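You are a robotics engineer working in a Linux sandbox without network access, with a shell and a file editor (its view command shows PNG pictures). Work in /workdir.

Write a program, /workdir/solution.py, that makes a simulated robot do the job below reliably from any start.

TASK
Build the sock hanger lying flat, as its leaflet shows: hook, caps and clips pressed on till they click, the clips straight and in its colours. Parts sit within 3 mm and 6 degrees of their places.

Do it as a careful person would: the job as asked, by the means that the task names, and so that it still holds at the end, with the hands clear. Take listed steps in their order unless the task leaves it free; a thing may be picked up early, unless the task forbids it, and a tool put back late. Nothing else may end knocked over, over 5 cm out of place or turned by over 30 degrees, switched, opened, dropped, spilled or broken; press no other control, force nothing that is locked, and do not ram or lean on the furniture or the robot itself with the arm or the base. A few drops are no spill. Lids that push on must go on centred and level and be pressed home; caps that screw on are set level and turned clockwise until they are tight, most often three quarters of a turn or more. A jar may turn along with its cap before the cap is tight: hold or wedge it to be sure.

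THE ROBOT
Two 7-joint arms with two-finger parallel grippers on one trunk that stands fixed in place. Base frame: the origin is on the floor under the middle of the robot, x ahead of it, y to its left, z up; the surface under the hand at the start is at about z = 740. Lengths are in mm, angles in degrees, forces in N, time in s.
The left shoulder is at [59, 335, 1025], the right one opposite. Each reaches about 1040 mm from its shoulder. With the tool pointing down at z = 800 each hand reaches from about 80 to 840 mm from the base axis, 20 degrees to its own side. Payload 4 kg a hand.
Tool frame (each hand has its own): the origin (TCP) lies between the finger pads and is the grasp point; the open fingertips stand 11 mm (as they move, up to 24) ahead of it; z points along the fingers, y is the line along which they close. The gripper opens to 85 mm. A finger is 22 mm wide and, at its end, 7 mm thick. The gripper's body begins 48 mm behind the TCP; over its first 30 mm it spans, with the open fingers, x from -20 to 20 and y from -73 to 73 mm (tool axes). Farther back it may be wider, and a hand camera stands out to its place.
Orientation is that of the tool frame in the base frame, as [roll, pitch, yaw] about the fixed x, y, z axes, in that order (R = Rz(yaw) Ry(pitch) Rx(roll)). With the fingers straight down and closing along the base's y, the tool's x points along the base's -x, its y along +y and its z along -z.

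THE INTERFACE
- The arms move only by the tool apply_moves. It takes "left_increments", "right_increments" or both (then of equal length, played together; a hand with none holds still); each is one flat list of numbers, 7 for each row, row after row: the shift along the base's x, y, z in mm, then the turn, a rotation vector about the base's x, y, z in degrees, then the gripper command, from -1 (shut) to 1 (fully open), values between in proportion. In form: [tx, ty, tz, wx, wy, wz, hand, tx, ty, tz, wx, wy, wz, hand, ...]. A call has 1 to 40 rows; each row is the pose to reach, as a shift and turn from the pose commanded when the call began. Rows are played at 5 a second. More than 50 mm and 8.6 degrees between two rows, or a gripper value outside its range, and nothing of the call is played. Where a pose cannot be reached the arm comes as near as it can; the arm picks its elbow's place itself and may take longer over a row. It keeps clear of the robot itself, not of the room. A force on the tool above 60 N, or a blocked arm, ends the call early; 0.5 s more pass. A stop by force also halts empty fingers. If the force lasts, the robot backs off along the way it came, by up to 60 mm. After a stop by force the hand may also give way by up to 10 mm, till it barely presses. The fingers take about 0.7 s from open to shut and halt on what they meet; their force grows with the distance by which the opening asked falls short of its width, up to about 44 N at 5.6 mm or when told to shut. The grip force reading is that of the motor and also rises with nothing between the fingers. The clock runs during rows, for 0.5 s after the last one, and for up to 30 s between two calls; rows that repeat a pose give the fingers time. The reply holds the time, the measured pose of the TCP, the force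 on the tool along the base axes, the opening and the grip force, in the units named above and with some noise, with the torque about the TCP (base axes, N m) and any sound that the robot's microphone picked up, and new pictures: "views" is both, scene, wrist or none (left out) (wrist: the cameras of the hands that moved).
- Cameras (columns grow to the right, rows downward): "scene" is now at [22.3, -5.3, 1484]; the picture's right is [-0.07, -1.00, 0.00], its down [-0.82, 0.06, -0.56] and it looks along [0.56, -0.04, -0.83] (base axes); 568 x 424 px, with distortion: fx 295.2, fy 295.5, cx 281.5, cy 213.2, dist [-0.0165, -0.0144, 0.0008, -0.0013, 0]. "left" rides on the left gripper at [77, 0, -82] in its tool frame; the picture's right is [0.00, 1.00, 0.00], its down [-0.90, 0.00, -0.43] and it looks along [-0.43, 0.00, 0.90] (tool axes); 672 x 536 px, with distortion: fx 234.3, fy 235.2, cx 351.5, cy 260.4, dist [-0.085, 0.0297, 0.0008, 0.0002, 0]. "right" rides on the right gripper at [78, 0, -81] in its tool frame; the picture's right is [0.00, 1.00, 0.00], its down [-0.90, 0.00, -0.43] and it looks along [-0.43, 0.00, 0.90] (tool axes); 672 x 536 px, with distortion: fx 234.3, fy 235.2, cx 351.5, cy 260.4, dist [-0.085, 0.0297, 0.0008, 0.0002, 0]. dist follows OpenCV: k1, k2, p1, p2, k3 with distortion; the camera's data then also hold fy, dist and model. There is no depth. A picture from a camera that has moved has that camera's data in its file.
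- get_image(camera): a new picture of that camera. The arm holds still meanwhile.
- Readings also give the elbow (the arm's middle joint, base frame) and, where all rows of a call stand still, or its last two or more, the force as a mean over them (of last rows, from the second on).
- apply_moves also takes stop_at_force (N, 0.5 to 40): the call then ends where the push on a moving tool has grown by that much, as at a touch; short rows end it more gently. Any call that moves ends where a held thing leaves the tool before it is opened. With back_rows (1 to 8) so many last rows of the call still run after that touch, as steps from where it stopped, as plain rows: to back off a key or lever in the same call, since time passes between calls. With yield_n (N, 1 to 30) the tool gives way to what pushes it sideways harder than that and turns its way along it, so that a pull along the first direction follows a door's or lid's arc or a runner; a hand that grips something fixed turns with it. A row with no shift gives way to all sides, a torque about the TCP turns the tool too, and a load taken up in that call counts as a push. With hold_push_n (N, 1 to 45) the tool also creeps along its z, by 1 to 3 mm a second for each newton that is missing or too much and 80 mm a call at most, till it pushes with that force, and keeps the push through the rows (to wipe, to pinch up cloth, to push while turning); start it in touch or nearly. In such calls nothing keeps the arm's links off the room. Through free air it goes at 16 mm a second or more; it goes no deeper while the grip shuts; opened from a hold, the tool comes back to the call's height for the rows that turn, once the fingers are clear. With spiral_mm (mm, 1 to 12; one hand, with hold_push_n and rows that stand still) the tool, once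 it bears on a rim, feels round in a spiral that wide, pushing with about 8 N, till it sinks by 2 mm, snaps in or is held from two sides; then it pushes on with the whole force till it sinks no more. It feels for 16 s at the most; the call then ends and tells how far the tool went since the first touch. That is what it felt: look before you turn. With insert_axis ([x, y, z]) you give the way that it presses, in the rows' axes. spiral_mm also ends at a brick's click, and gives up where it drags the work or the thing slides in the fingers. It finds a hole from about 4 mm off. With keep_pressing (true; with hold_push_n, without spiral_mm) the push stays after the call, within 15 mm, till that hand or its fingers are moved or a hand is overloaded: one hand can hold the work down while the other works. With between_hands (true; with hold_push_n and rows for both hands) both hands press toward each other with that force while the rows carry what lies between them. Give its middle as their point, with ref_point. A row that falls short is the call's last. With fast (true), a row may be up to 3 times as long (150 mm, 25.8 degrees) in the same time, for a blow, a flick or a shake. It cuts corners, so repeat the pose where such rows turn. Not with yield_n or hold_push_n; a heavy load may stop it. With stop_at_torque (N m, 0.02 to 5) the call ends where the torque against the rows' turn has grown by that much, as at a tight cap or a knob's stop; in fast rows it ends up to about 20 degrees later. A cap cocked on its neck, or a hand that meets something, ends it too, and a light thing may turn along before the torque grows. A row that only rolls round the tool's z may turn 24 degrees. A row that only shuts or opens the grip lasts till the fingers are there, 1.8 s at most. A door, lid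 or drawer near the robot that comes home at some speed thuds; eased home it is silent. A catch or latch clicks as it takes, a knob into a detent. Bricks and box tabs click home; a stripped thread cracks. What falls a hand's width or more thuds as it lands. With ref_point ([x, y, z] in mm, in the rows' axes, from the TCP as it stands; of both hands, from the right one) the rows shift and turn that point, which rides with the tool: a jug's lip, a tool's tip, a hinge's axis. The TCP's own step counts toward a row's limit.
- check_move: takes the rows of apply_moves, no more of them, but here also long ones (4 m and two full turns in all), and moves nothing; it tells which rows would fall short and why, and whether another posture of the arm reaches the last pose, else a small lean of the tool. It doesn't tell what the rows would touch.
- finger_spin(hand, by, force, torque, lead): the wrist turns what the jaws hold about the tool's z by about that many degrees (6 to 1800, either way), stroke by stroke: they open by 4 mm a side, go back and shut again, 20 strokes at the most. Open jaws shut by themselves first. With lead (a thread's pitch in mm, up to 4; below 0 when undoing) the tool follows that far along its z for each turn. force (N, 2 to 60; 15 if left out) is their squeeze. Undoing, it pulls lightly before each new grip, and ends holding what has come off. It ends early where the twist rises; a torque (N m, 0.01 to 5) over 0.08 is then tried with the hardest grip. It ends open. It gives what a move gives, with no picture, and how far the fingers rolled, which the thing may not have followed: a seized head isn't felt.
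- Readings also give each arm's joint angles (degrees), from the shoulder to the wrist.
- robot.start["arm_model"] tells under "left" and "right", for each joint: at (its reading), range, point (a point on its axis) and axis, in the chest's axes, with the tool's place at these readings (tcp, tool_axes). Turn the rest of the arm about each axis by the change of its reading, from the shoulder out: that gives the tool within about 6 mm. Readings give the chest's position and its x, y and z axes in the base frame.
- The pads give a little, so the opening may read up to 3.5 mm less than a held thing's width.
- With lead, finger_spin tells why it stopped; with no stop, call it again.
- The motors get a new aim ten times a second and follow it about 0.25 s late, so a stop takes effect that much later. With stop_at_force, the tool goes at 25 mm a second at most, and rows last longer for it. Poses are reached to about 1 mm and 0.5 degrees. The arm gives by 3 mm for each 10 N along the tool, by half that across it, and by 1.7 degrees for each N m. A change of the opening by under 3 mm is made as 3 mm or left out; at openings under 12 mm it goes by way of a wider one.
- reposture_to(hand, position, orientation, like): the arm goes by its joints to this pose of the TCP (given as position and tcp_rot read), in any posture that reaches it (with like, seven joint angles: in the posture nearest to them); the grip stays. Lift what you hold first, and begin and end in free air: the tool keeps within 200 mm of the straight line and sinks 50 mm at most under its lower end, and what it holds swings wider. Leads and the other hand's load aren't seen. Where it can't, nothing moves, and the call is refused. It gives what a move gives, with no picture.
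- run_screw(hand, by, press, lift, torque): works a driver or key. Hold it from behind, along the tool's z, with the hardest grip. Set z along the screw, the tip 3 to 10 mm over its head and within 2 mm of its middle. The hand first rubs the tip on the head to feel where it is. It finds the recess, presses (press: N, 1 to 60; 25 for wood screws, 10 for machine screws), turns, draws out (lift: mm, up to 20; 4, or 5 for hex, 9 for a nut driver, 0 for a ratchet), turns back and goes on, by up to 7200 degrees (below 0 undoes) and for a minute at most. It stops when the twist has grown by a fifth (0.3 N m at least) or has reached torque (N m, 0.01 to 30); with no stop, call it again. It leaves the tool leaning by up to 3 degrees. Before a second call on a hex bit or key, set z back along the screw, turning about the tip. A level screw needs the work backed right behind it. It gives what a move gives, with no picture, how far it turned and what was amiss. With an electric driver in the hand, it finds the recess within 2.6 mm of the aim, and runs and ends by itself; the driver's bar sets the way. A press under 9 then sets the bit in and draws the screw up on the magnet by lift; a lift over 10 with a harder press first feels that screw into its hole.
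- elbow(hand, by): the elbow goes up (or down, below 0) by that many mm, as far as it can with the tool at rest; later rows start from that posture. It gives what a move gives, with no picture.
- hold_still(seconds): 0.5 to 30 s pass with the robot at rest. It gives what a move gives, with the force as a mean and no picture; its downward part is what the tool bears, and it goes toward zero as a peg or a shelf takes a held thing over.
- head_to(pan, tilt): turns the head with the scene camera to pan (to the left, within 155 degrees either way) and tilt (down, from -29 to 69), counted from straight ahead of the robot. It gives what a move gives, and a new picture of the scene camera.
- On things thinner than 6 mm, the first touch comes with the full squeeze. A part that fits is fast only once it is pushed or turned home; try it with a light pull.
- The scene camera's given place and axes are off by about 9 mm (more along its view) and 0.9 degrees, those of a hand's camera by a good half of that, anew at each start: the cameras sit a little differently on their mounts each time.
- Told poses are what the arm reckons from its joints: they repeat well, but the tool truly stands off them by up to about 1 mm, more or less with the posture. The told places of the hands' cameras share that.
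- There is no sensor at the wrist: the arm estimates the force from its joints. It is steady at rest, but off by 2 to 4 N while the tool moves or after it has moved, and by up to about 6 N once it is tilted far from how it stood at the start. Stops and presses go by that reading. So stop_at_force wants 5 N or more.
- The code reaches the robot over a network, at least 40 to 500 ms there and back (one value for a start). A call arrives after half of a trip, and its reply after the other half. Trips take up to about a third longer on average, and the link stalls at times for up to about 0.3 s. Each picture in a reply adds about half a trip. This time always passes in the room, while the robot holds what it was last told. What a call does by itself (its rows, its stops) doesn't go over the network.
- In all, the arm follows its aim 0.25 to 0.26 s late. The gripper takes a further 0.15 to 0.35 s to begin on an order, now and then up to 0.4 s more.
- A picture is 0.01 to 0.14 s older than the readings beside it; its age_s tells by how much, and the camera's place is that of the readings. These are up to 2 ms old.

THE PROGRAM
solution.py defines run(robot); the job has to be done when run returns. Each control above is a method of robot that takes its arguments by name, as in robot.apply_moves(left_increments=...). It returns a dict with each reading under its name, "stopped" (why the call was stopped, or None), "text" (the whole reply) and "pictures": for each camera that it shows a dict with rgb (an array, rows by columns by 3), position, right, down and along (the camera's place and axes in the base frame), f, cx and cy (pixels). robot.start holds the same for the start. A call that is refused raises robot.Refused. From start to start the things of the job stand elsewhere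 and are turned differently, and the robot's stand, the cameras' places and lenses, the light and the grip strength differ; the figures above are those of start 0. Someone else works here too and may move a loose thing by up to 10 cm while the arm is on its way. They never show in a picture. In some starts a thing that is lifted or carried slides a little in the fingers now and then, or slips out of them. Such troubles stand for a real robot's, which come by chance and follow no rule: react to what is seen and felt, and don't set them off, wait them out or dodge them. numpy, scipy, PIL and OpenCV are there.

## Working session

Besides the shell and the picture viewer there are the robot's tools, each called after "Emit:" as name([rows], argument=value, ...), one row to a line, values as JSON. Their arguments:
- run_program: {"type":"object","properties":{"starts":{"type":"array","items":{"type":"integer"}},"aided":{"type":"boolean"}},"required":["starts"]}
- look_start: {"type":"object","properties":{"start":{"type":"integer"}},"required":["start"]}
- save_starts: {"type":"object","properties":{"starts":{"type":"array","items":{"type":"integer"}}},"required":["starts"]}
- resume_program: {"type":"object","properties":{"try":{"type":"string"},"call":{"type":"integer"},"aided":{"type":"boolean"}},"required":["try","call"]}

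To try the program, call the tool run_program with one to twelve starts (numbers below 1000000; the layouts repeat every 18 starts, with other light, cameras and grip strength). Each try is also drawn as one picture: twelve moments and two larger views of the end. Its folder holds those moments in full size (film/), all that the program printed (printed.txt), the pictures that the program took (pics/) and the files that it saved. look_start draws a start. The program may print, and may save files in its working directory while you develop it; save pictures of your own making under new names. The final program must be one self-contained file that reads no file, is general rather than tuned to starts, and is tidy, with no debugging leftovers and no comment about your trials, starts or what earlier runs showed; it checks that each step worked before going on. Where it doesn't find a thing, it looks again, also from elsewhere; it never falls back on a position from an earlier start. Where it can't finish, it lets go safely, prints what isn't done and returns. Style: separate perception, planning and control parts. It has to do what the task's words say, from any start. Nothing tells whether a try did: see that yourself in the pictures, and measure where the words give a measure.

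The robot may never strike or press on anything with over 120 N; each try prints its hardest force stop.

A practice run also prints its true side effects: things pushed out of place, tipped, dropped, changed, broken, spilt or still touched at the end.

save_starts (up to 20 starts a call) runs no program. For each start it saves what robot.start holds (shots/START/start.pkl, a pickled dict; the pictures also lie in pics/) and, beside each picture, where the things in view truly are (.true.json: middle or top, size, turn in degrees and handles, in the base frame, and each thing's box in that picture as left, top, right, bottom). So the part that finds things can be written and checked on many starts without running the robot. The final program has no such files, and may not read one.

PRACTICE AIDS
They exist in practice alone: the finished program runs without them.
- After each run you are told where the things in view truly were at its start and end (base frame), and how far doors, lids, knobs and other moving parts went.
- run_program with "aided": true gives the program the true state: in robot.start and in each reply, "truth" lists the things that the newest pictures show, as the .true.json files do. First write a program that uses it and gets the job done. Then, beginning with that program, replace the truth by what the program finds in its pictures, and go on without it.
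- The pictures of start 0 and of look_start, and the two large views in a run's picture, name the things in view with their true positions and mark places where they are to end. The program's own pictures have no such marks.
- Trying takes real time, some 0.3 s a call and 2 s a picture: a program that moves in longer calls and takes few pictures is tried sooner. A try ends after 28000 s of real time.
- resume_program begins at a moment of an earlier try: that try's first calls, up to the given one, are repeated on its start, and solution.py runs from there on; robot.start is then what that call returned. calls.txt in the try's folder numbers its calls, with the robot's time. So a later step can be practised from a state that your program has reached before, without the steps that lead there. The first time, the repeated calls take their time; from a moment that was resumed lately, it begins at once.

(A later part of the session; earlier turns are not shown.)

```bash
cd /workdir && ls -la . src && cat src/00_head.py src/10_parts.py
```

```text
.:
total 148
drwxr-xr-x  9 agent agent  4096 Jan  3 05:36 .
drwxr-xr-x 22 root  root   4096 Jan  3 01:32 ..
-rw-r--r--  1 agent agent  2565 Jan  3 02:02 ba.py
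-rw-r--r--  1 agent agent  2941 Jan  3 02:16 base.py
-rw-r--r--  1 agent agent   276 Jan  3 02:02 cal0.pkl
-rw-r--r--  1 agent agent  1616 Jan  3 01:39 cam.py
drwxr-xr-x  2 agent agent  4096 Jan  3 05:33 data
-rw-r--r--  1 agent agent  2572 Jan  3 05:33 dev.py
-rw-r--r--  1 agent agent  4080 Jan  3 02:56 dev_data.py
-rw-r--r--  1 agent agent  1801 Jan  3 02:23 kin_test.py
-rwxr-xr-x  1 agent agent   210 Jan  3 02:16 lg
-rw-r--r--  1 agent agent   617 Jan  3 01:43 ortho.py
drwxr-xr-x  2 agent agent  4096 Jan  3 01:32 pics
drwxr-xr-x 32 agent agent  4096 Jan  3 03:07 runs
drwxr-xr-x 24 agent agent  4096 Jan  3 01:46 shots
-rw-r--r--  1 agent agent   688 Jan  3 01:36 show_true.py
-rw-r--r--  1 agent agent 16577 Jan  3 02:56 solution.py
drwxr-xr-x  2 agent agent  4096 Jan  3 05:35 src
drwxr-xr-x  3 agent agent  4096 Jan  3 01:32 start0
-rw-r--r--  1 agent agent  1178 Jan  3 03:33 t_cal.py
-rw-r--r--  1 agent agent  1850 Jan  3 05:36 t_cap.py
-rw-r--r--  1 agent agent  1571 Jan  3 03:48 t_col.py
-rw-r--r--  1 agent agent   353 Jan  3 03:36 t_crop.py
-rw-r--r--  1 agent agent   475 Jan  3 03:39 t_crop2.py
-rw-r--r--  1 agent agent  2036 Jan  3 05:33 t_find.py
-rw-r--r--  1 agent agent   415 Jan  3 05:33 t_lay2.py
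-rw-r--r--  1 agent agent  1281 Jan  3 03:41 t_layout.py
-rw-r--r--  1 agent agent   364 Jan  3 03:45 t_leaf.py
-rw-r--r--  1 agent agent  1655 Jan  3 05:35 t_link.py
-rw-r--r--  1 agent agent   452 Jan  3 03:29 t_ov.py
-rw-r--r--  1 agent agent   864 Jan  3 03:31 t_ov2.py
-rw-r--r--  1 agent agent   891 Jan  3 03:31 t_shape.py
drwxr-xr-x  2 agent agent  4096 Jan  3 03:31 v

src:
total 68
drwxr-xr-x 2 agent agent  4096 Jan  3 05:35 .
drwxr-xr-x 9 agent agent  4096 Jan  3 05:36 ..
-rw-r--r-- 1 agent agent  2140 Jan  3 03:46 00_head.py
-rw-r--r-- 1 agent agent  6389 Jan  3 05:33 10_parts.py
-rw-r--r-- 1 agent agent 12927 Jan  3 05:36 20_view.py
-rw-r--r-- 1 agent agent  8190 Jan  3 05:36 24_layout.py
-rw-r--r-- 1 agent agent 11568 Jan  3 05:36 26_find.py
-rw-r--r-- 1 agent agent  7065 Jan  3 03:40 40_kinematics.py
-rw-r--r-- 1 agent agent  3214 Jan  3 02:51 60_arm.py
"""Builds the sock hanger that the leaflet shows, with the two hand cameras as the only eyes.

Lengths are in mm, angles in degrees, forces in N. A pose is a 4 x 4 matrix.
"""
import itertools
from dataclasses import dataclass, field, replace

import cv2
import numpy as np
from scipy.spatial import ConvexHull, cKDTree
from scipy.spatial.transform import Rotation


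# ======================================================================================
# Geometry
# ======================================================================================

SIDES = ('left', 'right')
UP = np.array([0.0, 0.0, 1.0])


def shift(x=0.0, y=0.0, z=0.0):
    pose = np.eye(4)
    pose[:3, 3] = x, y, z
    return pose


def turn(x=0.0, y=0.0, z=0.0):
    """The pose that turns by a rotation vector."""
    pose = np.eye(4)
    pose[:3, :3] = cv2.Rodrigues(np.radians([x, y, z]).astype(float))[0]
    return pose


def rotation_vector(pose):
    return Rotation.from_matrix(pose[:3, :3]).as_rotvec(degrees=True)


def inverse(pose):
    result = np.eye(4)
    result[:3, :3] = pose[:3, :3].T
    result[:3, 3] = -pose[:3, :3].T @ pose[:3, 3]
    return result


def apply(pose, points):
    return np.asarray(points, float) @ pose[:3, :3].T + pose[:3, 3]


def place_of(pose):
    return pose[:3, 3].copy()


def at_height(pose, z):
    return shift(z=z - pose[2, 3]) @ pose


def turned_about(pose, point, vector):
    return shift(*point) @ turn(*vector) @ shift(*-np.asarray(point)) @ pose


def heading(pose):
    """The turn of a pose about the vertical, whatever its tilt."""
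    return np.degrees(np.arctan2(pose[1, 0] - pose[0, 1], pose[0, 0] + pose[1, 1]))


def wrap(angle):
    return (angle + 180.0) % 360.0 - 180.0


def distance(a, b):
    """The level distance between two poses."""
    return float(np.hypot(*(a[:2, 3] - b[:2, 3])))


DOWN = turn(x=180)


def tool_axes(yaw=0.0, pitch=0.0, roll=0.0):
    """Fingers down, the camera toward yaw; pitch leans the fingertips toward the camera's side."""
    return turn(z=yaw) @ turn(y=-pitch) @ turn(x=roll) @ DOWN


class Trouble(Exception):
    """A step did not go as planned."""


# ======================================================================================
# The kit. A part's x points toward the hook's end of the finished hanger, its z up from
# its underside. A shape is a list of convex solids, each given by its corners.
# ======================================================================================

def prism(outline, bottom, top):
    return [np.array([[x, y, z] for z in {bottom, top} for x, y in outline], float)]


def box(x0, x1, y0, y1, bottom, top):
    return prism(list(itertools.product((x0, x1), (y0, y1))), bottom, top)


def arc(x, y, radius, angles):
    return [(x + radius * np.cos(a), y + radius * np.sin(a)) for a in np.radians(angles)]


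def disc(x, y, radius, bottom, top):
    return prism(arc(x, y, radius, np.arange(0, 360, 15)), bottom, top)


def ring(x, y, inner, outer, bottom, top, first=0.0, last=360.0):
    angles = np.linspace(first, last, 19)
    return [prism(arc(x, y, inner, pair) + arc(x, y, outer, pair), bottom, top)[0]
            for pair in zip(angles, angles[1:])]


def beam(start, end, width, bottom, top):
    """A straight strip in short lengths, so that it can bend with the lens."""
    start, end = np.array(start, float), np.array(end, float)
    length = np.linalg.norm(end - start)
    across = np.array([start[1] - end[1], end[0] - start[0]]) * width / 2 / length
    stations = np.linspace(start, end, int(length // 25) + 2)
    return [prism([a - across, a + across, b - across, b + across], bottom, top)[0]
            for a, b in zip(stations, stations[1:])]


def mirrored(shape):
    return shape + [solid * [1, -1, 1] for solid in shape]


RAIL_HEIGHT = 10.0
CLIP_PINS = np.linspace(350, -350, 6) / 3  # along a rail, from left to right
END_PINS = (152.0, -152.0)
SHORT_PIN_TOP, END_PIN_TOP = 18.0, 23.0
APEX = 48.0
RAIL_SPACING = 96.0
CAP_SEAT = 15.0
CLIP_COLOURS = ('red', 'yellow', 'blue')


def rail(bottom):
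    return beam((0, -160), (0, 160), 18, bottom, RAIL_HEIGHT)


def triangle(bottom):
    struts = mirrored(beam((2.4, 148), (48.15, 8), 11.65, bottom, RAIL_HEIGHT))
    return rail(bottom) + struts + disc(APEX, 0, 12, bottom, RAIL_HEIGHT)


RAIL_PINS = ([disc(0, y, 3, RAIL_HEIGHT, SHORT_PIN_TOP)[0] for y in CLIP_PINS]
             + [disc(0, y, 3, RAIL_HEIGHT, END_PIN_TOP)[0] for y in END_PINS])
FRAME_FACE = triangle(RAIL_HEIGHT)
SHAPES = {
    'frame': triangle(0) + RAIL_PINS + disc(APEX, 0, 3, RAIL_HEIGHT, SHORT_PIN_TOP),
    'bar': rail(0) + disc(9, 0, 9, 0, RAIL_HEIGHT) + RAIL_PINS,
    'hook': (ring(0, 0, 3.4, 7.5, 10, 14) + box(5, 15, -4, 4, 10, 14) + box(14.5, 33, -6, 6, 0, 14)
             + ring(52, 0, 17.7, 25.8, 0, 14, -180, 100)),
    'link': (ring(48, 0, 3.4, 9, 0, 4.5) + ring(-48, 0, 3.4, 9, 0, 4.5) + beam((-43, 0), (43, 0), 12, 0, 4.5)
             + box(-24, 24, -5.5, 5.5, 4.5, 13)),
    'clip': (ring(0, 0, 3.4, 7.5, 10, 14) + box(-44, -5, -2.2, 2.2, 10, 14)
             + prism([(-75, -5.3), (-75, 5.3), (-60.5, -7.9), (-60.5, 7.9), (-44, -7.2), (-44, 7.2)], 0, 14)
             + mirrored(prism([(-44, 2.2), (-44, 7.2), (-13, 5.4), (-13, 9.3)], 0, 14))),
    'cap': [np.vstack(disc(0, 0, 8, 0, 9.8) + disc(0, 0, 6.2, 11.5, 11.5) + disc(0, 0, 3, 12, 12))],
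}
HULLS = {kind: (corners := np.vstack(shape))[ConvexHull(corners).vertices] for kind, shape in SHAPES.items()}
MIDDLES = {'frame': (10, 0, 5), 'bar': (0, 0, 5), 'hook': (44, 0, 7), 'link': (0, 0, 5),
           'clip': (-42, 0, 7), 'cap': (0, 0, 6)}
RESTS = {  # the turns after which a part lies still; the first is the right way up
    'frame': [turn()],
    'bar': [turn(), turn(x=90), turn(x=-90)],
    'hook': [turn(), turn(x=180)],
    'link': [turn(), turn(x=111), turn(x=-111), turn(x=180)],
    'clip': [turn(), turn(x=90), turn(x=-90), turn(x=180)],
    'cap': [turn(), turn(y=90), turn(x=180)],
}


def cloud(shape, step=1.5):
    """Points along the edges and across the faces of a shape."""
    points = []
    for solid in shape:
        for a, b in itertools.combinations(solid, 2):
            points.append(np.linspace(a, b, int(np.linalg.norm(b - a) / step) + 2))
    points = np.vstack(points)
    return points[np.unique(np.round(points / step), axis=0, return_index=True)[1]]


CLOUDS = {kind: cloud(shape) for kind, shape in SHAPES.items()}


def lying(kind, rest, x, y, yaw, level):
    """The pose of a part that lies on a level surface with its middle over x, y."""
    pose = turn(z=yaw) @ RESTS[kind][rest] @ shift(*-np.array(MIDDLES[kind], float))
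    return shift(x, y, level - apply(pose, HULLS[kind])[:, 2].min()) @ pose


@dataclass(eq=False)
class Part:
    kind: str
    colour: str
    pose: np.ndarray
    rest: int = 0  # which of RESTS it lies in
    score: float = 0.0  # how well it matched the picture
    handled: int = 0  # how often it was taken up

    @property
    def middle(self):
        return apply(self.pose, MIDDLES[self.kind])

    @property
    def lean(self):
        """Its pose without the turn of its rest."""
        return self.pose @ inverse(RESTS[self.kind][self.rest])

    @property
    def yaw(self):
        return heading(self.lean)

    @property
    def tilt(self):
        return np.degrees(np.arccos(min(1.0, self.lean[2, 2])))

    @property
    def name(self):
        return f'{self.colour} {self.kind}'


BOARD_DEPTH, BOARD_WIDTH, BOARD_THICKNESS = 340.0, 880.0, 9.0
BOARD = [box(x, x + 34, y, y + 40, 0, 0)[0] for x in np.arange(-170, 170, 34) for y in np.arange(-440, 440, 40)]
TABLE_HEIGHT, TABLE_WIDTH = 740.0, 1240.0
LEAFLET_WIDTH, LEAFLET_HEIGHT, LEAFLET_LEAN = 420.0, 297.0, 30.0


def finger_reach(width):
    """How far the fingertips stand ahead of the grasp point."""
    return 24 - 57 + np.sqrt(57 ** 2 - (width / 2 - 6) ** 2)


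def hand_shape(width):
    """The gripper as its own camera sees it."""
    half, tip = width / 2, finger_reach(width)
    finger = (box(-11, 11, half, half + 7.5, tip - 38, tip)
              + [np.array([[x, y, z] for x in (-12, 12)
                           for y, z in ((half + 2, tip - 18), (half + 9, tip - 18), (half + 2, tip - 45),
                                        (half + 30, tip - 45), (half + 30, tip - 56))])]
              + [np.array([[x, y, z] for x in (-20, 20)
                           for y, z in ((half, tip - 41), (half + 32, tip - 48), (6, -85), (75, -85))])])
    return mirrored(finger) + box(-20, 20, -40, 40, -85, -47)
```

```bash
cd /workdir && cat src/20_view.py src/24_layout.py
```

```text
# ======================================================================================
# Perception: pictures, colours and outlines
# ======================================================================================

WOOD_TINT = np.array([0.20, 0.0, -0.35])  # log of the board's red and blue over its green
CONTRASTS = {  # the mix of red, green and blue in which a colour stands out from its surroundings
    'red': (1.0, -1.2, 0.0), 'yellow': (0.0, 0.75, -1.0), 'blue': (-0.8, 0.0, 1.0), 'teal': (-1.0, 1.0, 0.0),
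    'white': (0.0, 0.0, 0.7), 'black': (-0.4, -0.5, 0.0)}


def ramp(value, middle, width):
    return np.clip((value - middle) / width + 0.5, 0, 1)


def sample(image, pixels):
    pixels = np.asarray(pixels, np.float32)
    return cv2.remap(image, pixels[..., 0], pixels[..., 1], cv2.INTER_LINEAR, borderMode=cv2.BORDER_REPLICATE)


def grown(mask, by):
    kernel = cv2.getStructuringElement(cv2.MORPH_ELLIPSE, (2 * abs(by) + 1,) * 2)
    return (cv2.dilate if by > 0 else cv2.erode)(mask.astype(np.uint8), kernel) > 0


@dataclass
class Camera:
    """What is learnt about a hand's camera: how it really sits, and its colour cast."""
    mount: np.ndarray = field(default_factory=lambda: np.eye(4))
    cast: np.ndarray = field(default_factory=lambda: np.zeros(3))
    calibrated: bool = False


class View:
    """A hand camera's picture, with the lens and the hand that took it."""

    def __init__(self, picture, camera, tool, width):
        self.rgb, self.camera, self.tool, self.width = np.asarray(picture['rgb']), camera, tool, width
        axes = np.array([picture['right'], picture['down'], picture['along']], float).T
        self.told = shift(*picture['position'])
        self.told[:3, :3] = Rotation.from_matrix(axes).as_matrix()
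        self.lens = np.array([[picture['f'], 0, picture['cx']],
                              [0, picture.get('fy', picture['f']), picture['cy']], [0, 0, 1]], float)
        self.distortion = np.array(picture.get('dist', np.zeros(5)), float)
        self.known = {}

    @property
    def pose(self):
        return self.told @ self.camera.mount

    def project(self, local):
        """The pixels of points given in the camera's own axes."""
        x, y = np.moveaxis(local[..., :2] / np.maximum(local[..., 2:], 1.0), -1, 0)
        k1, k2, p1, p2, k3 = self.distortion
        square = np.minimum(x * x + y * y, 4.0)
        radial = 1 + square * (k1 + square * (k2 + square * k3))
        bent = np.stack([x * radial + 2 * p1 * x * y + p2 * (square + 2 * x * x),
                         y * radial + 2 * p2 * x * y + p1 * (square + 2 * y * y)], -1)
        return np.clip(bent * np.diag(self.lens)[:2] + self.lens[:2, 2], -3000, 3000)

    def pixels(self, points):
        return self.project(apply(inverse(self.pose), points))

    def rays(self, pixels):
        plane = cv2.undistortPointsIter(np.array(pixels, float).reshape(-1, 1, 2), self.lens, self.distortion,
                                        None, None, (3, 12, 1e-6)).reshape(-1, 2)
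        return np.c_[plane, np.ones(len(plane))]

    def on_level(self, pixels, z):
        """The points at height z that are seen at these pixels."""
        rays = self.rays(pixels) @ self.pose[:3, :3].T
        return self.pose[:3, 3] + rays * (z - self.pose[2, 3]) / np.minimum(rays[:, 2:], -0.05)

    def draw(self, shape, local, zoom=1):
        """A shape's mask at a pose in the camera's axes, and its top left pixel; zoomed masks are cropped."""
        points, ends = apply(local, np.vstack(shape)), np.cumsum([len(solid) for solid in shape])
        corners, size = self.project(points), np.array(self.rgb.shape[1::-1])
        low = np.clip(np.floor(corners.min(0)) - 2, -4, size) if zoom > 1 else np.zeros(2)
        high = np.clip(np.ceil(corners.max(0)) + 3, low + 1, size + 4) if zoom > 1 else size
        mask = np.zeros((zoom * (high - low)).astype(int)[::-1], np.uint8)
        corners = np.round((corners - low) * zoom * 16).astype(np.int32)
        for first, last, depth in zip([0, *ends], ends, np.minimum.reduceat(points[:, 2], [0, *ends[:-1]])):
            if depth > 5:
                cv2.fillConvexPoly(mask, cv2.convexHull(corners[first:last]), 1, cv2.LINE_8, 4)
        return mask, low

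    def mask(self, shape, pose):
        return self.draw(shape, inverse(self.pose) @ pose)[0] > 0

    def outline(self, shape, local):
        """Points on a shape's outline: their pixels, outward normals and places on the shape."""
        zoom, span = 4, 6
        mask, corner = self.draw(shape, local, zoom)
        loops = [loop[:, 0] / zoom + corner for loop in cv2.findContours(mask, cv2.RETR_LIST, cv2.CHAIN_APPROX_NONE)[0]
                 if len(loop) > 5 * span]
        if not loops:
            return np.zeros((0, 2)), np.zeros((0, 2)), np.zeros((0, 3))
        pixels = np.vstack([(sum(np.roll(loop, i, 0) for i in range(-2, 3)) / 5)[::span] for loop in loops])
        along = np.vstack([(np.roll(loop, -span, 0) - np.roll(loop, span, 0))[::span] for loop in loops])
        normals = along[:, ::-1] * [-1, 1] / (np.linalg.norm(along, axis=1)[:, None] + 1e-9)
        corners = apply(local, np.vstack(shape))
        depths = corners[cKDTree(self.project(corners)).query(pixels)[1], 2:]
        return pixels, normals, apply(inverse(local), self.rays(pixels) * depths)

    def remembered(self, name, compute):
        key = name, self.camera.calibrated, self.camera.cast.tobytes()
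            self.known[key] = compute()

    @property
    def clear(self):
        """The pixels that the hand doesn't hide."""
        def compute():
            clear = ~grown(self.mask(hand_shape(self.width), self.tool), 1 if self.camera.calibrated else 24)
            clear[[0, 1, -2, -1]] = clear[:, [0, 1, -2, -1]] = False
            return clear.astype(np.uint8)
        return self.remembered('clear', compute)

    @property
    def logs(self):
        """The log of red, green and blue, without the camera's cast."""
        return self.remembered('logs', lambda: np.log(cv2.GaussianBlur(self.rgb.astype(np.float32), (0, 0), 0.7) + 8)
                               - self.camera.cast.astype(np.float32))

    def matte(self, colour):
        """How surely each pixel has a colour, from 0 to 1."""
        def compute():
            light = self.logs[..., 1]
            red, blue = self.logs[..., 0] - light, self.logs[..., 2] - light
            if colour == 'white':
                small = cv2.resize(light * 40, None, fx=0.25, fy=0.25, interpolation=cv2.INTER_AREA).astype(np.uint8)
                light = light - cv2.resize(cv2.medianBlur(small, 21), light.shape[::-1]) / np.float32(40)
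            return {
                'red': lambda: ramp(red + 0.5 * blue, 0.22, 0.2),
                'yellow': lambda: np.minimum(ramp(-blue - 1.7 * red, 0.15, 0.14), ramp(red - 0.5 * blue, 0.25, 0.08)),
                'blue': lambda: ramp(blue, 0.05, 0.12),
                'teal': lambda: np.minimum(ramp(-red - 0.5 * blue, 0.2, 0.16), ramp(0.02, blue, 0.06)),
                'wood': lambda: np.minimum(ramp(-blue, 0.235, 0.08), ramp(0.32, red, 0.04)),
                'neutral': lambda: np.minimum(ramp(0.21, np.abs(blue), 0.08), ramp(0.2, np.abs(red), 0.08)),
                'white': lambda: np.minimum(self.matte('neutral'), ramp(light, 0.1, 0.1)),
                'grey': lambda: 1 - self.matte('wood'),
            }[colour]().astype(np.float32)
        return self.remembered(colour, compute)

    def contrast(self, colour):
        def compute():
            light = cv2.GaussianBlur(self.rgb[..., 1].astype(np.float32), (0, 0), 15) + 20
            return np.exp(self.logs) @ np.float32(CONTRASTS[colour]) / light
        return self.remembered(colour + ' contrast', compute)

    def edges(self, colour, pixels, normals, reach):
        """How far out along each normal the edge of a thing of this colour lies, and how plain it is."""
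        steps = np.arange(-2 * reach - 4, 2 * reach + 5) / 2
        lines = pixels[:, None] + normals[:, None] * steps[:, None]
        if colour == 'grey':
            profile = sample(self.logs, lines)
            drop = np.linalg.norm(profile[:, :-4] - profile[:, 4:], axis=2) * 2
        else:
            profile = sample(self.matte(colour) if reach > 2 and colour not in ('white', 'black')
                             else self.contrast(colour), lines)
            drop = (profile[:, :-4] - profile[:, 4:] + profile[:, 1:-3] - profile[:, 3:-1]) * 1.5
        steps, rows = steps[2:-2], np.arange(len(pixels))
        best = np.argmax((drop * np.exp(-0.5 * (steps / reach) ** 2))[:, 1:-1], axis=1) + 1
        for _ in range(2):
            best = np.clip(best + np.argmax([drop[rows, best + i] for i in (-1, 0, 1)], 0) - 1, 1, len(steps) - 2)
        before, peak, after = (drop[rows, best + i] for i in (-1, 0, 1))
        offsets = steps[best] + np.clip((before - after) / np.minimum(before - 2 * peak + after, -1e-6), -1, 1) / 4
        return offsets, ramp(peak, 0.16, 0.2)

    def shows(self, pixels, normals, hidden=None):
        """Which outline points have a free view to both sides."""
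        clear = self.clear if hidden is None else self.clear * ~hidden
        return sample(clear, pixels[:, None] + normals[:, None] * np.array([-1.5, 2.5])[:, None]).min(1) > 0


def align(views, shape, colour, local_pose, spread, reaches, hidden=None):
    """Finds the parameters at which a shape's outline lies on the edges in the pictures.

    local_pose(parameters, view) is the shape's pose in that camera's axes, spread tells how far from zero each
    parameter may be, and reaches how many pixels each pass searches. Also returns the share of the outline found.
    """
    count = len(spread)
    spread = np.append(spread, 0.15)  # the last parameter is by how many pixels blur swells the shape
    parameters, found = np.zeros(count + 1), 0.0
    for reach in reaches:
        slopes, offsets, weights = [], [], []
        for view in views:
            local = local_pose(parameters[:count], view)
            pixels, normals, points = view.outline(shape, local)
            shown = view.shows(pixels, normals, hidden) if len(pixels) else np.zeros(0, bool)
            if shown.sum() < 8:
                continue
            pixels, normals, points = pixels[shown], normals[shown], points[shown]
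            offset, weight = view.edges(colour, pixels + parameters[count] * normals, normals, reach)
            base = view.project(apply(local, points))
            moved = [view.project(apply(local_pose(parameters[:count] + step, view), points)) - base
                     for step in np.eye(count) * 0.05]
            slopes.append(np.c_[(np.array(moved) * normals).sum(2).T / 0.05, np.ones(len(points))])
            offsets.append(offset)
            weights.append(weight)
        if not slopes:
            return parameters[:count], 0.0
        slopes, offsets, weights = np.vstack(slopes), np.hstack(offsets), np.hstack(weights)
        step = np.zeros(count + 1)
        for scale in np.array([1.0, 0.5, 0.3, 0.25, 0.25]) * reach:
            trust = weights / (1 + ((offsets - slopes @ step) / scale) ** 2)
            step = np.linalg.solve(slopes.T @ (slopes * trust[:, None]) + np.diag(spread ** -2.0),
                                   slopes.T @ (trust * offsets) - parameters / spread ** 2)
        parameters = parameters + step
        found = float(np.mean(weights * np.exp(-0.5 * (offsets - slopes @ step) ** 2)))
    return parameters[:count], found


def fit(view, shape, colour, pose, pivot, spread, reaches, hidden=None):
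    """Shifts and turns a pose onto the picture. The six spreads are along and about the pivot's axes."""
    free = np.flatnonzero(spread)

    def posed(parameters):
        motion = np.zeros(6)
        motion[free] = parameters
        return pivot @ shift(*motion[:3]) @ turn(*motion[3:]) @ inverse(pivot) @ pose

    parameters, found = align([view], shape, colour, lambda parameters, view: inverse(view.pose) @ posed(parameters),
                              np.array(spread)[free], reaches, hidden)
    return posed(parameters), found


def calibrate(views, frame):
    """Finds how a camera really sits on its hand from its views of the frame, and with that the frame's pose."""
    camera, first = views[0].camera, views[0].camera.mount

    def posed(parameters):
        return (first @ shift(*parameters[:3]) @ turn(*parameters[3:6]),
                frame @ shift(*parameters[6:9]) @ turn(z=parameters[9]))

    def local_pose(parameters, view):
        mount, pose = posed(parameters)
        return inverse(view.told @ mount) @ pose

    parameters, found = align(views, FRAME_FACE, 'white', local_pose, [8, 8, 8, 1, 1, 1, 20, 20, 8, 5],
                              [20, 14, 10, 6, 4, 2, 2])
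    camera.mount, frame = posed(parameters)
    return frame, found


# ======================================================================================
# Perception: the board, the frame and the leaflet
# ======================================================================================

class TopView:
    """A level grid onto which pictures are laid, to be searched for shapes."""

    def __init__(self, centre, half_size, step):
        self.step = step
        axes = [c + step * np.arange(-(half // step), half // step + 1) for c, half in zip(centre[:2], half_size)]
        self.points = np.stack(np.meshgrid(*axes, [centre[2]], indexing='ij'), -1)[:, :, 0]

    def lay(self, view, image):
        """The image on the grid, and where the view is free."""
        pixels = view.pixels(self.points)
        return sample(image, pixels), sample(view.clear, pixels) > 0

    def mosaic(self, views, colour):
        """From -1 where the views agree that the colour is absent to 1 where it is there."""
        laid = [self.lay(view, 2 * view.matte(colour) - 1) for view in views]
        return np.float32(sum(image * seen for image, seen in laid) / np.maximum(sum(seen for _, seen in laid), 1))

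    def stencil(self, shape, pose, margin):
        """A shape's footprint around the middle of a square with a margin."""
        solids = [apply(pose, solid)[:, 1::-1] / self.step for solid in shape]
        half = int(np.linalg.norm(np.vstack(solids), axis=1).max() + margin / self.step) + 1
        mask = np.zeros((8 * half + 4,) * 2, np.uint8)
        for solid in solids:
            cv2.fillConvexPoly(mask, cv2.convexHull(np.round((solid + half) * 4 + 1.5).astype(np.int32)), 1)
        return cv2.resize(np.float32(mask), None, fx=0.25, fy=0.25, interpolation=cv2.INTER_AREA)

    def search(self, evidence, shape, pose, yaws, rim):
        """The x, y and yaw at which the shape is most plainly filled and its rim empty, and how plainly."""
        inside = self.stencil(shape, pose, rim)
        outside = grown(inside > 0.5, round(rim / self.step)) * (1 - inside)
        template = np.float32(inside / inside.sum() - outside / outside.sum()) / 2
        best = (-1.0,)
        for yaw in yaws:
            scores = cv2.filter2D(evidence, -1, rotated(template, yaw), borderType=cv2.BORDER_CONSTANT)
            index = np.unravel_index(np.argmax(scores), scores.shape)
            best = max(best, (float(scores[index]), *self.points[index][:2], yaw))
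        return best[1:], best[0]


def rotated(template, yaw):
    middle = (len(template) - 1) / 2
    return cv2.warpAffine(template, cv2.getRotationMatrix2D((middle, middle), float(yaw), 1), template.shape[:2])


def level_fit(views, shape, colour, pose, reaches):
    def posed(parameters):
        return pose @ shift(*parameters[:2]) @ turn(z=parameters[2])

    parameters, found = align(views, shape, colour, lambda parameters, view: inverse(view.pose) @ posed(parameters),
                              [20, 20, 5], reaches)
    return posed(parameters), found


def find_board(views):
    """The middle of the wooden board's top, or None."""
    level = TABLE_HEIGHT + BOARD_THICKNESS
    grid = TopView((600, 0, level), (400, 760), 8)
    (x, y, yaw), score = grid.search(grid.mosaic(views, 'wood'), BOARD, np.eye(4), np.arange(-15, 16, 3), 32)
    return level_fit(views, BOARD, 'wood', shift(x, y, level) @ turn(z=yaw), [14, 8, 4])[0] if score > 0.4 else None


def find_rim(views, board):
    """How much of the table lies before the board: it ends where the picture darkens along its whole width."""
    back, across = np.meshgrid(np.arange(4.0, 120.0), np.arange(-480, 480, 8.0), indexing='ij')
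    points = apply(board, np.stack([-BOARD_DEPTH / 2 - back, across, 0 * back - BOARD_THICKNESS], -1))
    steps = []
    for view in views:
        pixels = view.pixels(points)
        logs, seen = sample(view.logs, pixels), sample(view.clear, pixels) > 0
        steps.append(np.where(seen[:-4] & seen[4:], np.tanh(5 * (logs[:-4] - logs[4:])[..., 2]), 0))
    return float(back[2 + np.argmax(np.hstack(steps).sum(1)), 0])


def measure_cast(view, board):
    """A camera's colour cast, from its view of the board."""
    logs, seen = TopView(place_of(board), (140, 400), 6).lay(view, view.logs)
    return view.camera.cast + np.median(logs[seen] - logs[seen][:, 1:2], axis=0) - WOOD_TINT


def find_frame(views, board):
    """The pose of the white frame, or None."""
    grid = TopView(place_of(board) + RAIL_HEIGHT * UP, (180, 440), 3)
    best = (0.3, None)
    for view in views:
        (x, y, yaw), score = grid.search(grid.mosaic([view], 'white'), FRAME_FACE, np.eye(4), range(0, 360, 4), 9)
        if score > best[0]:
            best = score, level_fit([view], FRAME_FACE, 'white', shift(x, y, board[2, 3]) @ turn(z=yaw), [8, 4, 2])[0]
    return best[1]


def on_leaflet(across, up):
    """Points of the paper in the leaflet's axes: across runs to the reader's right from the middle."""
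    across, up = np.broadcast_arrays(across, up)
    lean = np.radians(LEAFLET_LEAN)
    return np.stack([up * np.sin(lean), -across, up * np.cos(lean)], -1)


PAPER = [on_leaflet([x, x, x + 30, x + 30], [y, y + 33, y, y + 33])
         for x in np.arange(-LEAFLET_WIDTH / 2, LEAFLET_WIDTH / 2, 30) for y in np.arange(0, LEAFLET_HEIGHT, 33)]
LEAFLET_STAND = [tile * [1, 1.04, height] for tile in PAPER for height in (0, 0.33, 0.66, 1)]


def find_leaflet(view, board):
    """The middle of the leaflet's lower edge, where the bright paper meets the table, or None."""
    half, along, up = LEAFLET_WIDTH / 2, np.linspace(-190, 190, 16), np.linspace(15, 120, 8)
    inner = np.vstack([on_leaflet(along, 5), on_leaflet(half - 7, up), on_leaflet(7 - half, up)])
    outer = np.vstack([on_leaflet(along, -7), on_leaflet(half + 7, up), on_leaflet(-7 - half, up)])
    light = cv2.GaussianBlur(view.logs[..., 1], (0, 0), 1.5)
    offsets = TopView((BOARD_DEPTH / 2 + 105, 0, -BOARD_THICKNESS), (80, 240), 5).points.reshape(-1, 1, 3)
    best = (0.4, None)
    for yaw in np.arange(-24, 24.1, 1.5):
        pixels = [view.pixels(apply(board, offsets + apply(turn(z=yaw), points))) for points in (inner, outer)]
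        seen = sample(view.clear, pixels[0]) * sample(view.clear, pixels[1])
        scores = (seen * np.tanh(4 * (sample(light, pixels[0]) - sample(light, pixels[1])))).mean(1)
        if scores.max() > best[0]:
            best = scores.max(), board @ shift(*offsets[np.argmax(scores), 0]) @ turn(z=yaw)
    if best[1] is None:
        return None
    return level_fit([view], PAPER, 'white', best[1], [8, 4, 3])[0]


PLAN_MIDDLE, PLAN_ROWS, PLAN_SCALE = 102.0, (41.5, 17.5), 0.234  # the leaflet's drawing "from above"


def read_colours(view, leaflet):
    """The colours of the frame's and the bar's clips from left to right, or None."""
    step, reach = 0.5, 14.0
    across, up = np.meshgrid(PLAN_MIDDLE + np.arange(-55, 55, step), np.arange(-8, 66, step))
    pixels = view.pixels(apply(leaflet, on_leaflet(across, up)))
    logs = sample(view.logs, pixels)
    logs = (logs - np.median(logs, axis=(0, 1))) * sample(view.clear, pixels)[..., None]
    strokes = cv2.blur(logs, (int(2.5 / step), int(9 / step)))
    tints = np.stack([strokes[..., 0] - strokes[..., 1], strokes[..., 2] - strokes[..., 1]], -1)
    rows = np.round((np.repeat(PLAN_ROWS, 6) - up[0, 0]) / step).astype(int)
    columns = np.round((PLAN_MIDDLE - PLAN_SCALE * np.tile(CLIP_PINS, 2) - across[0, 0]) / step).astype(int)
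    dark, gap = -strokes[..., 1], round(PLAN_SCALE * CLIP_PINS[2] / step)
    shifts = itertools.product(range(-int(8 / step), int(8 / step)), range(-int(reach / step), int(reach / step)))
    down, right = max(shifts, key=lambda s: np.sum(
        2 * dark[rows + s[0], columns + s[1]] - dark[rows + s[0], columns + s[1] + gap]
        - dark[rows + s[0], columns + s[1] - gap] + 4 * np.linalg.norm(tints[rows + s[0], columns + s[1]], axis=1)))
    matches = tints[rows + down, columns + right] @ np.array([[1.0, 0.0], [0.1, -1.0], [-0.6, 0.8]]).T
    ranked = np.sort(matches, axis=1)
    if (ranked[:, 2] - ranked[:, 1]).min() < 0.06:
        return None
    colours = [CLIP_COLOURS[i] for i in np.argmax(matches, axis=1)]
    return colours[:6], colours[6:]
```

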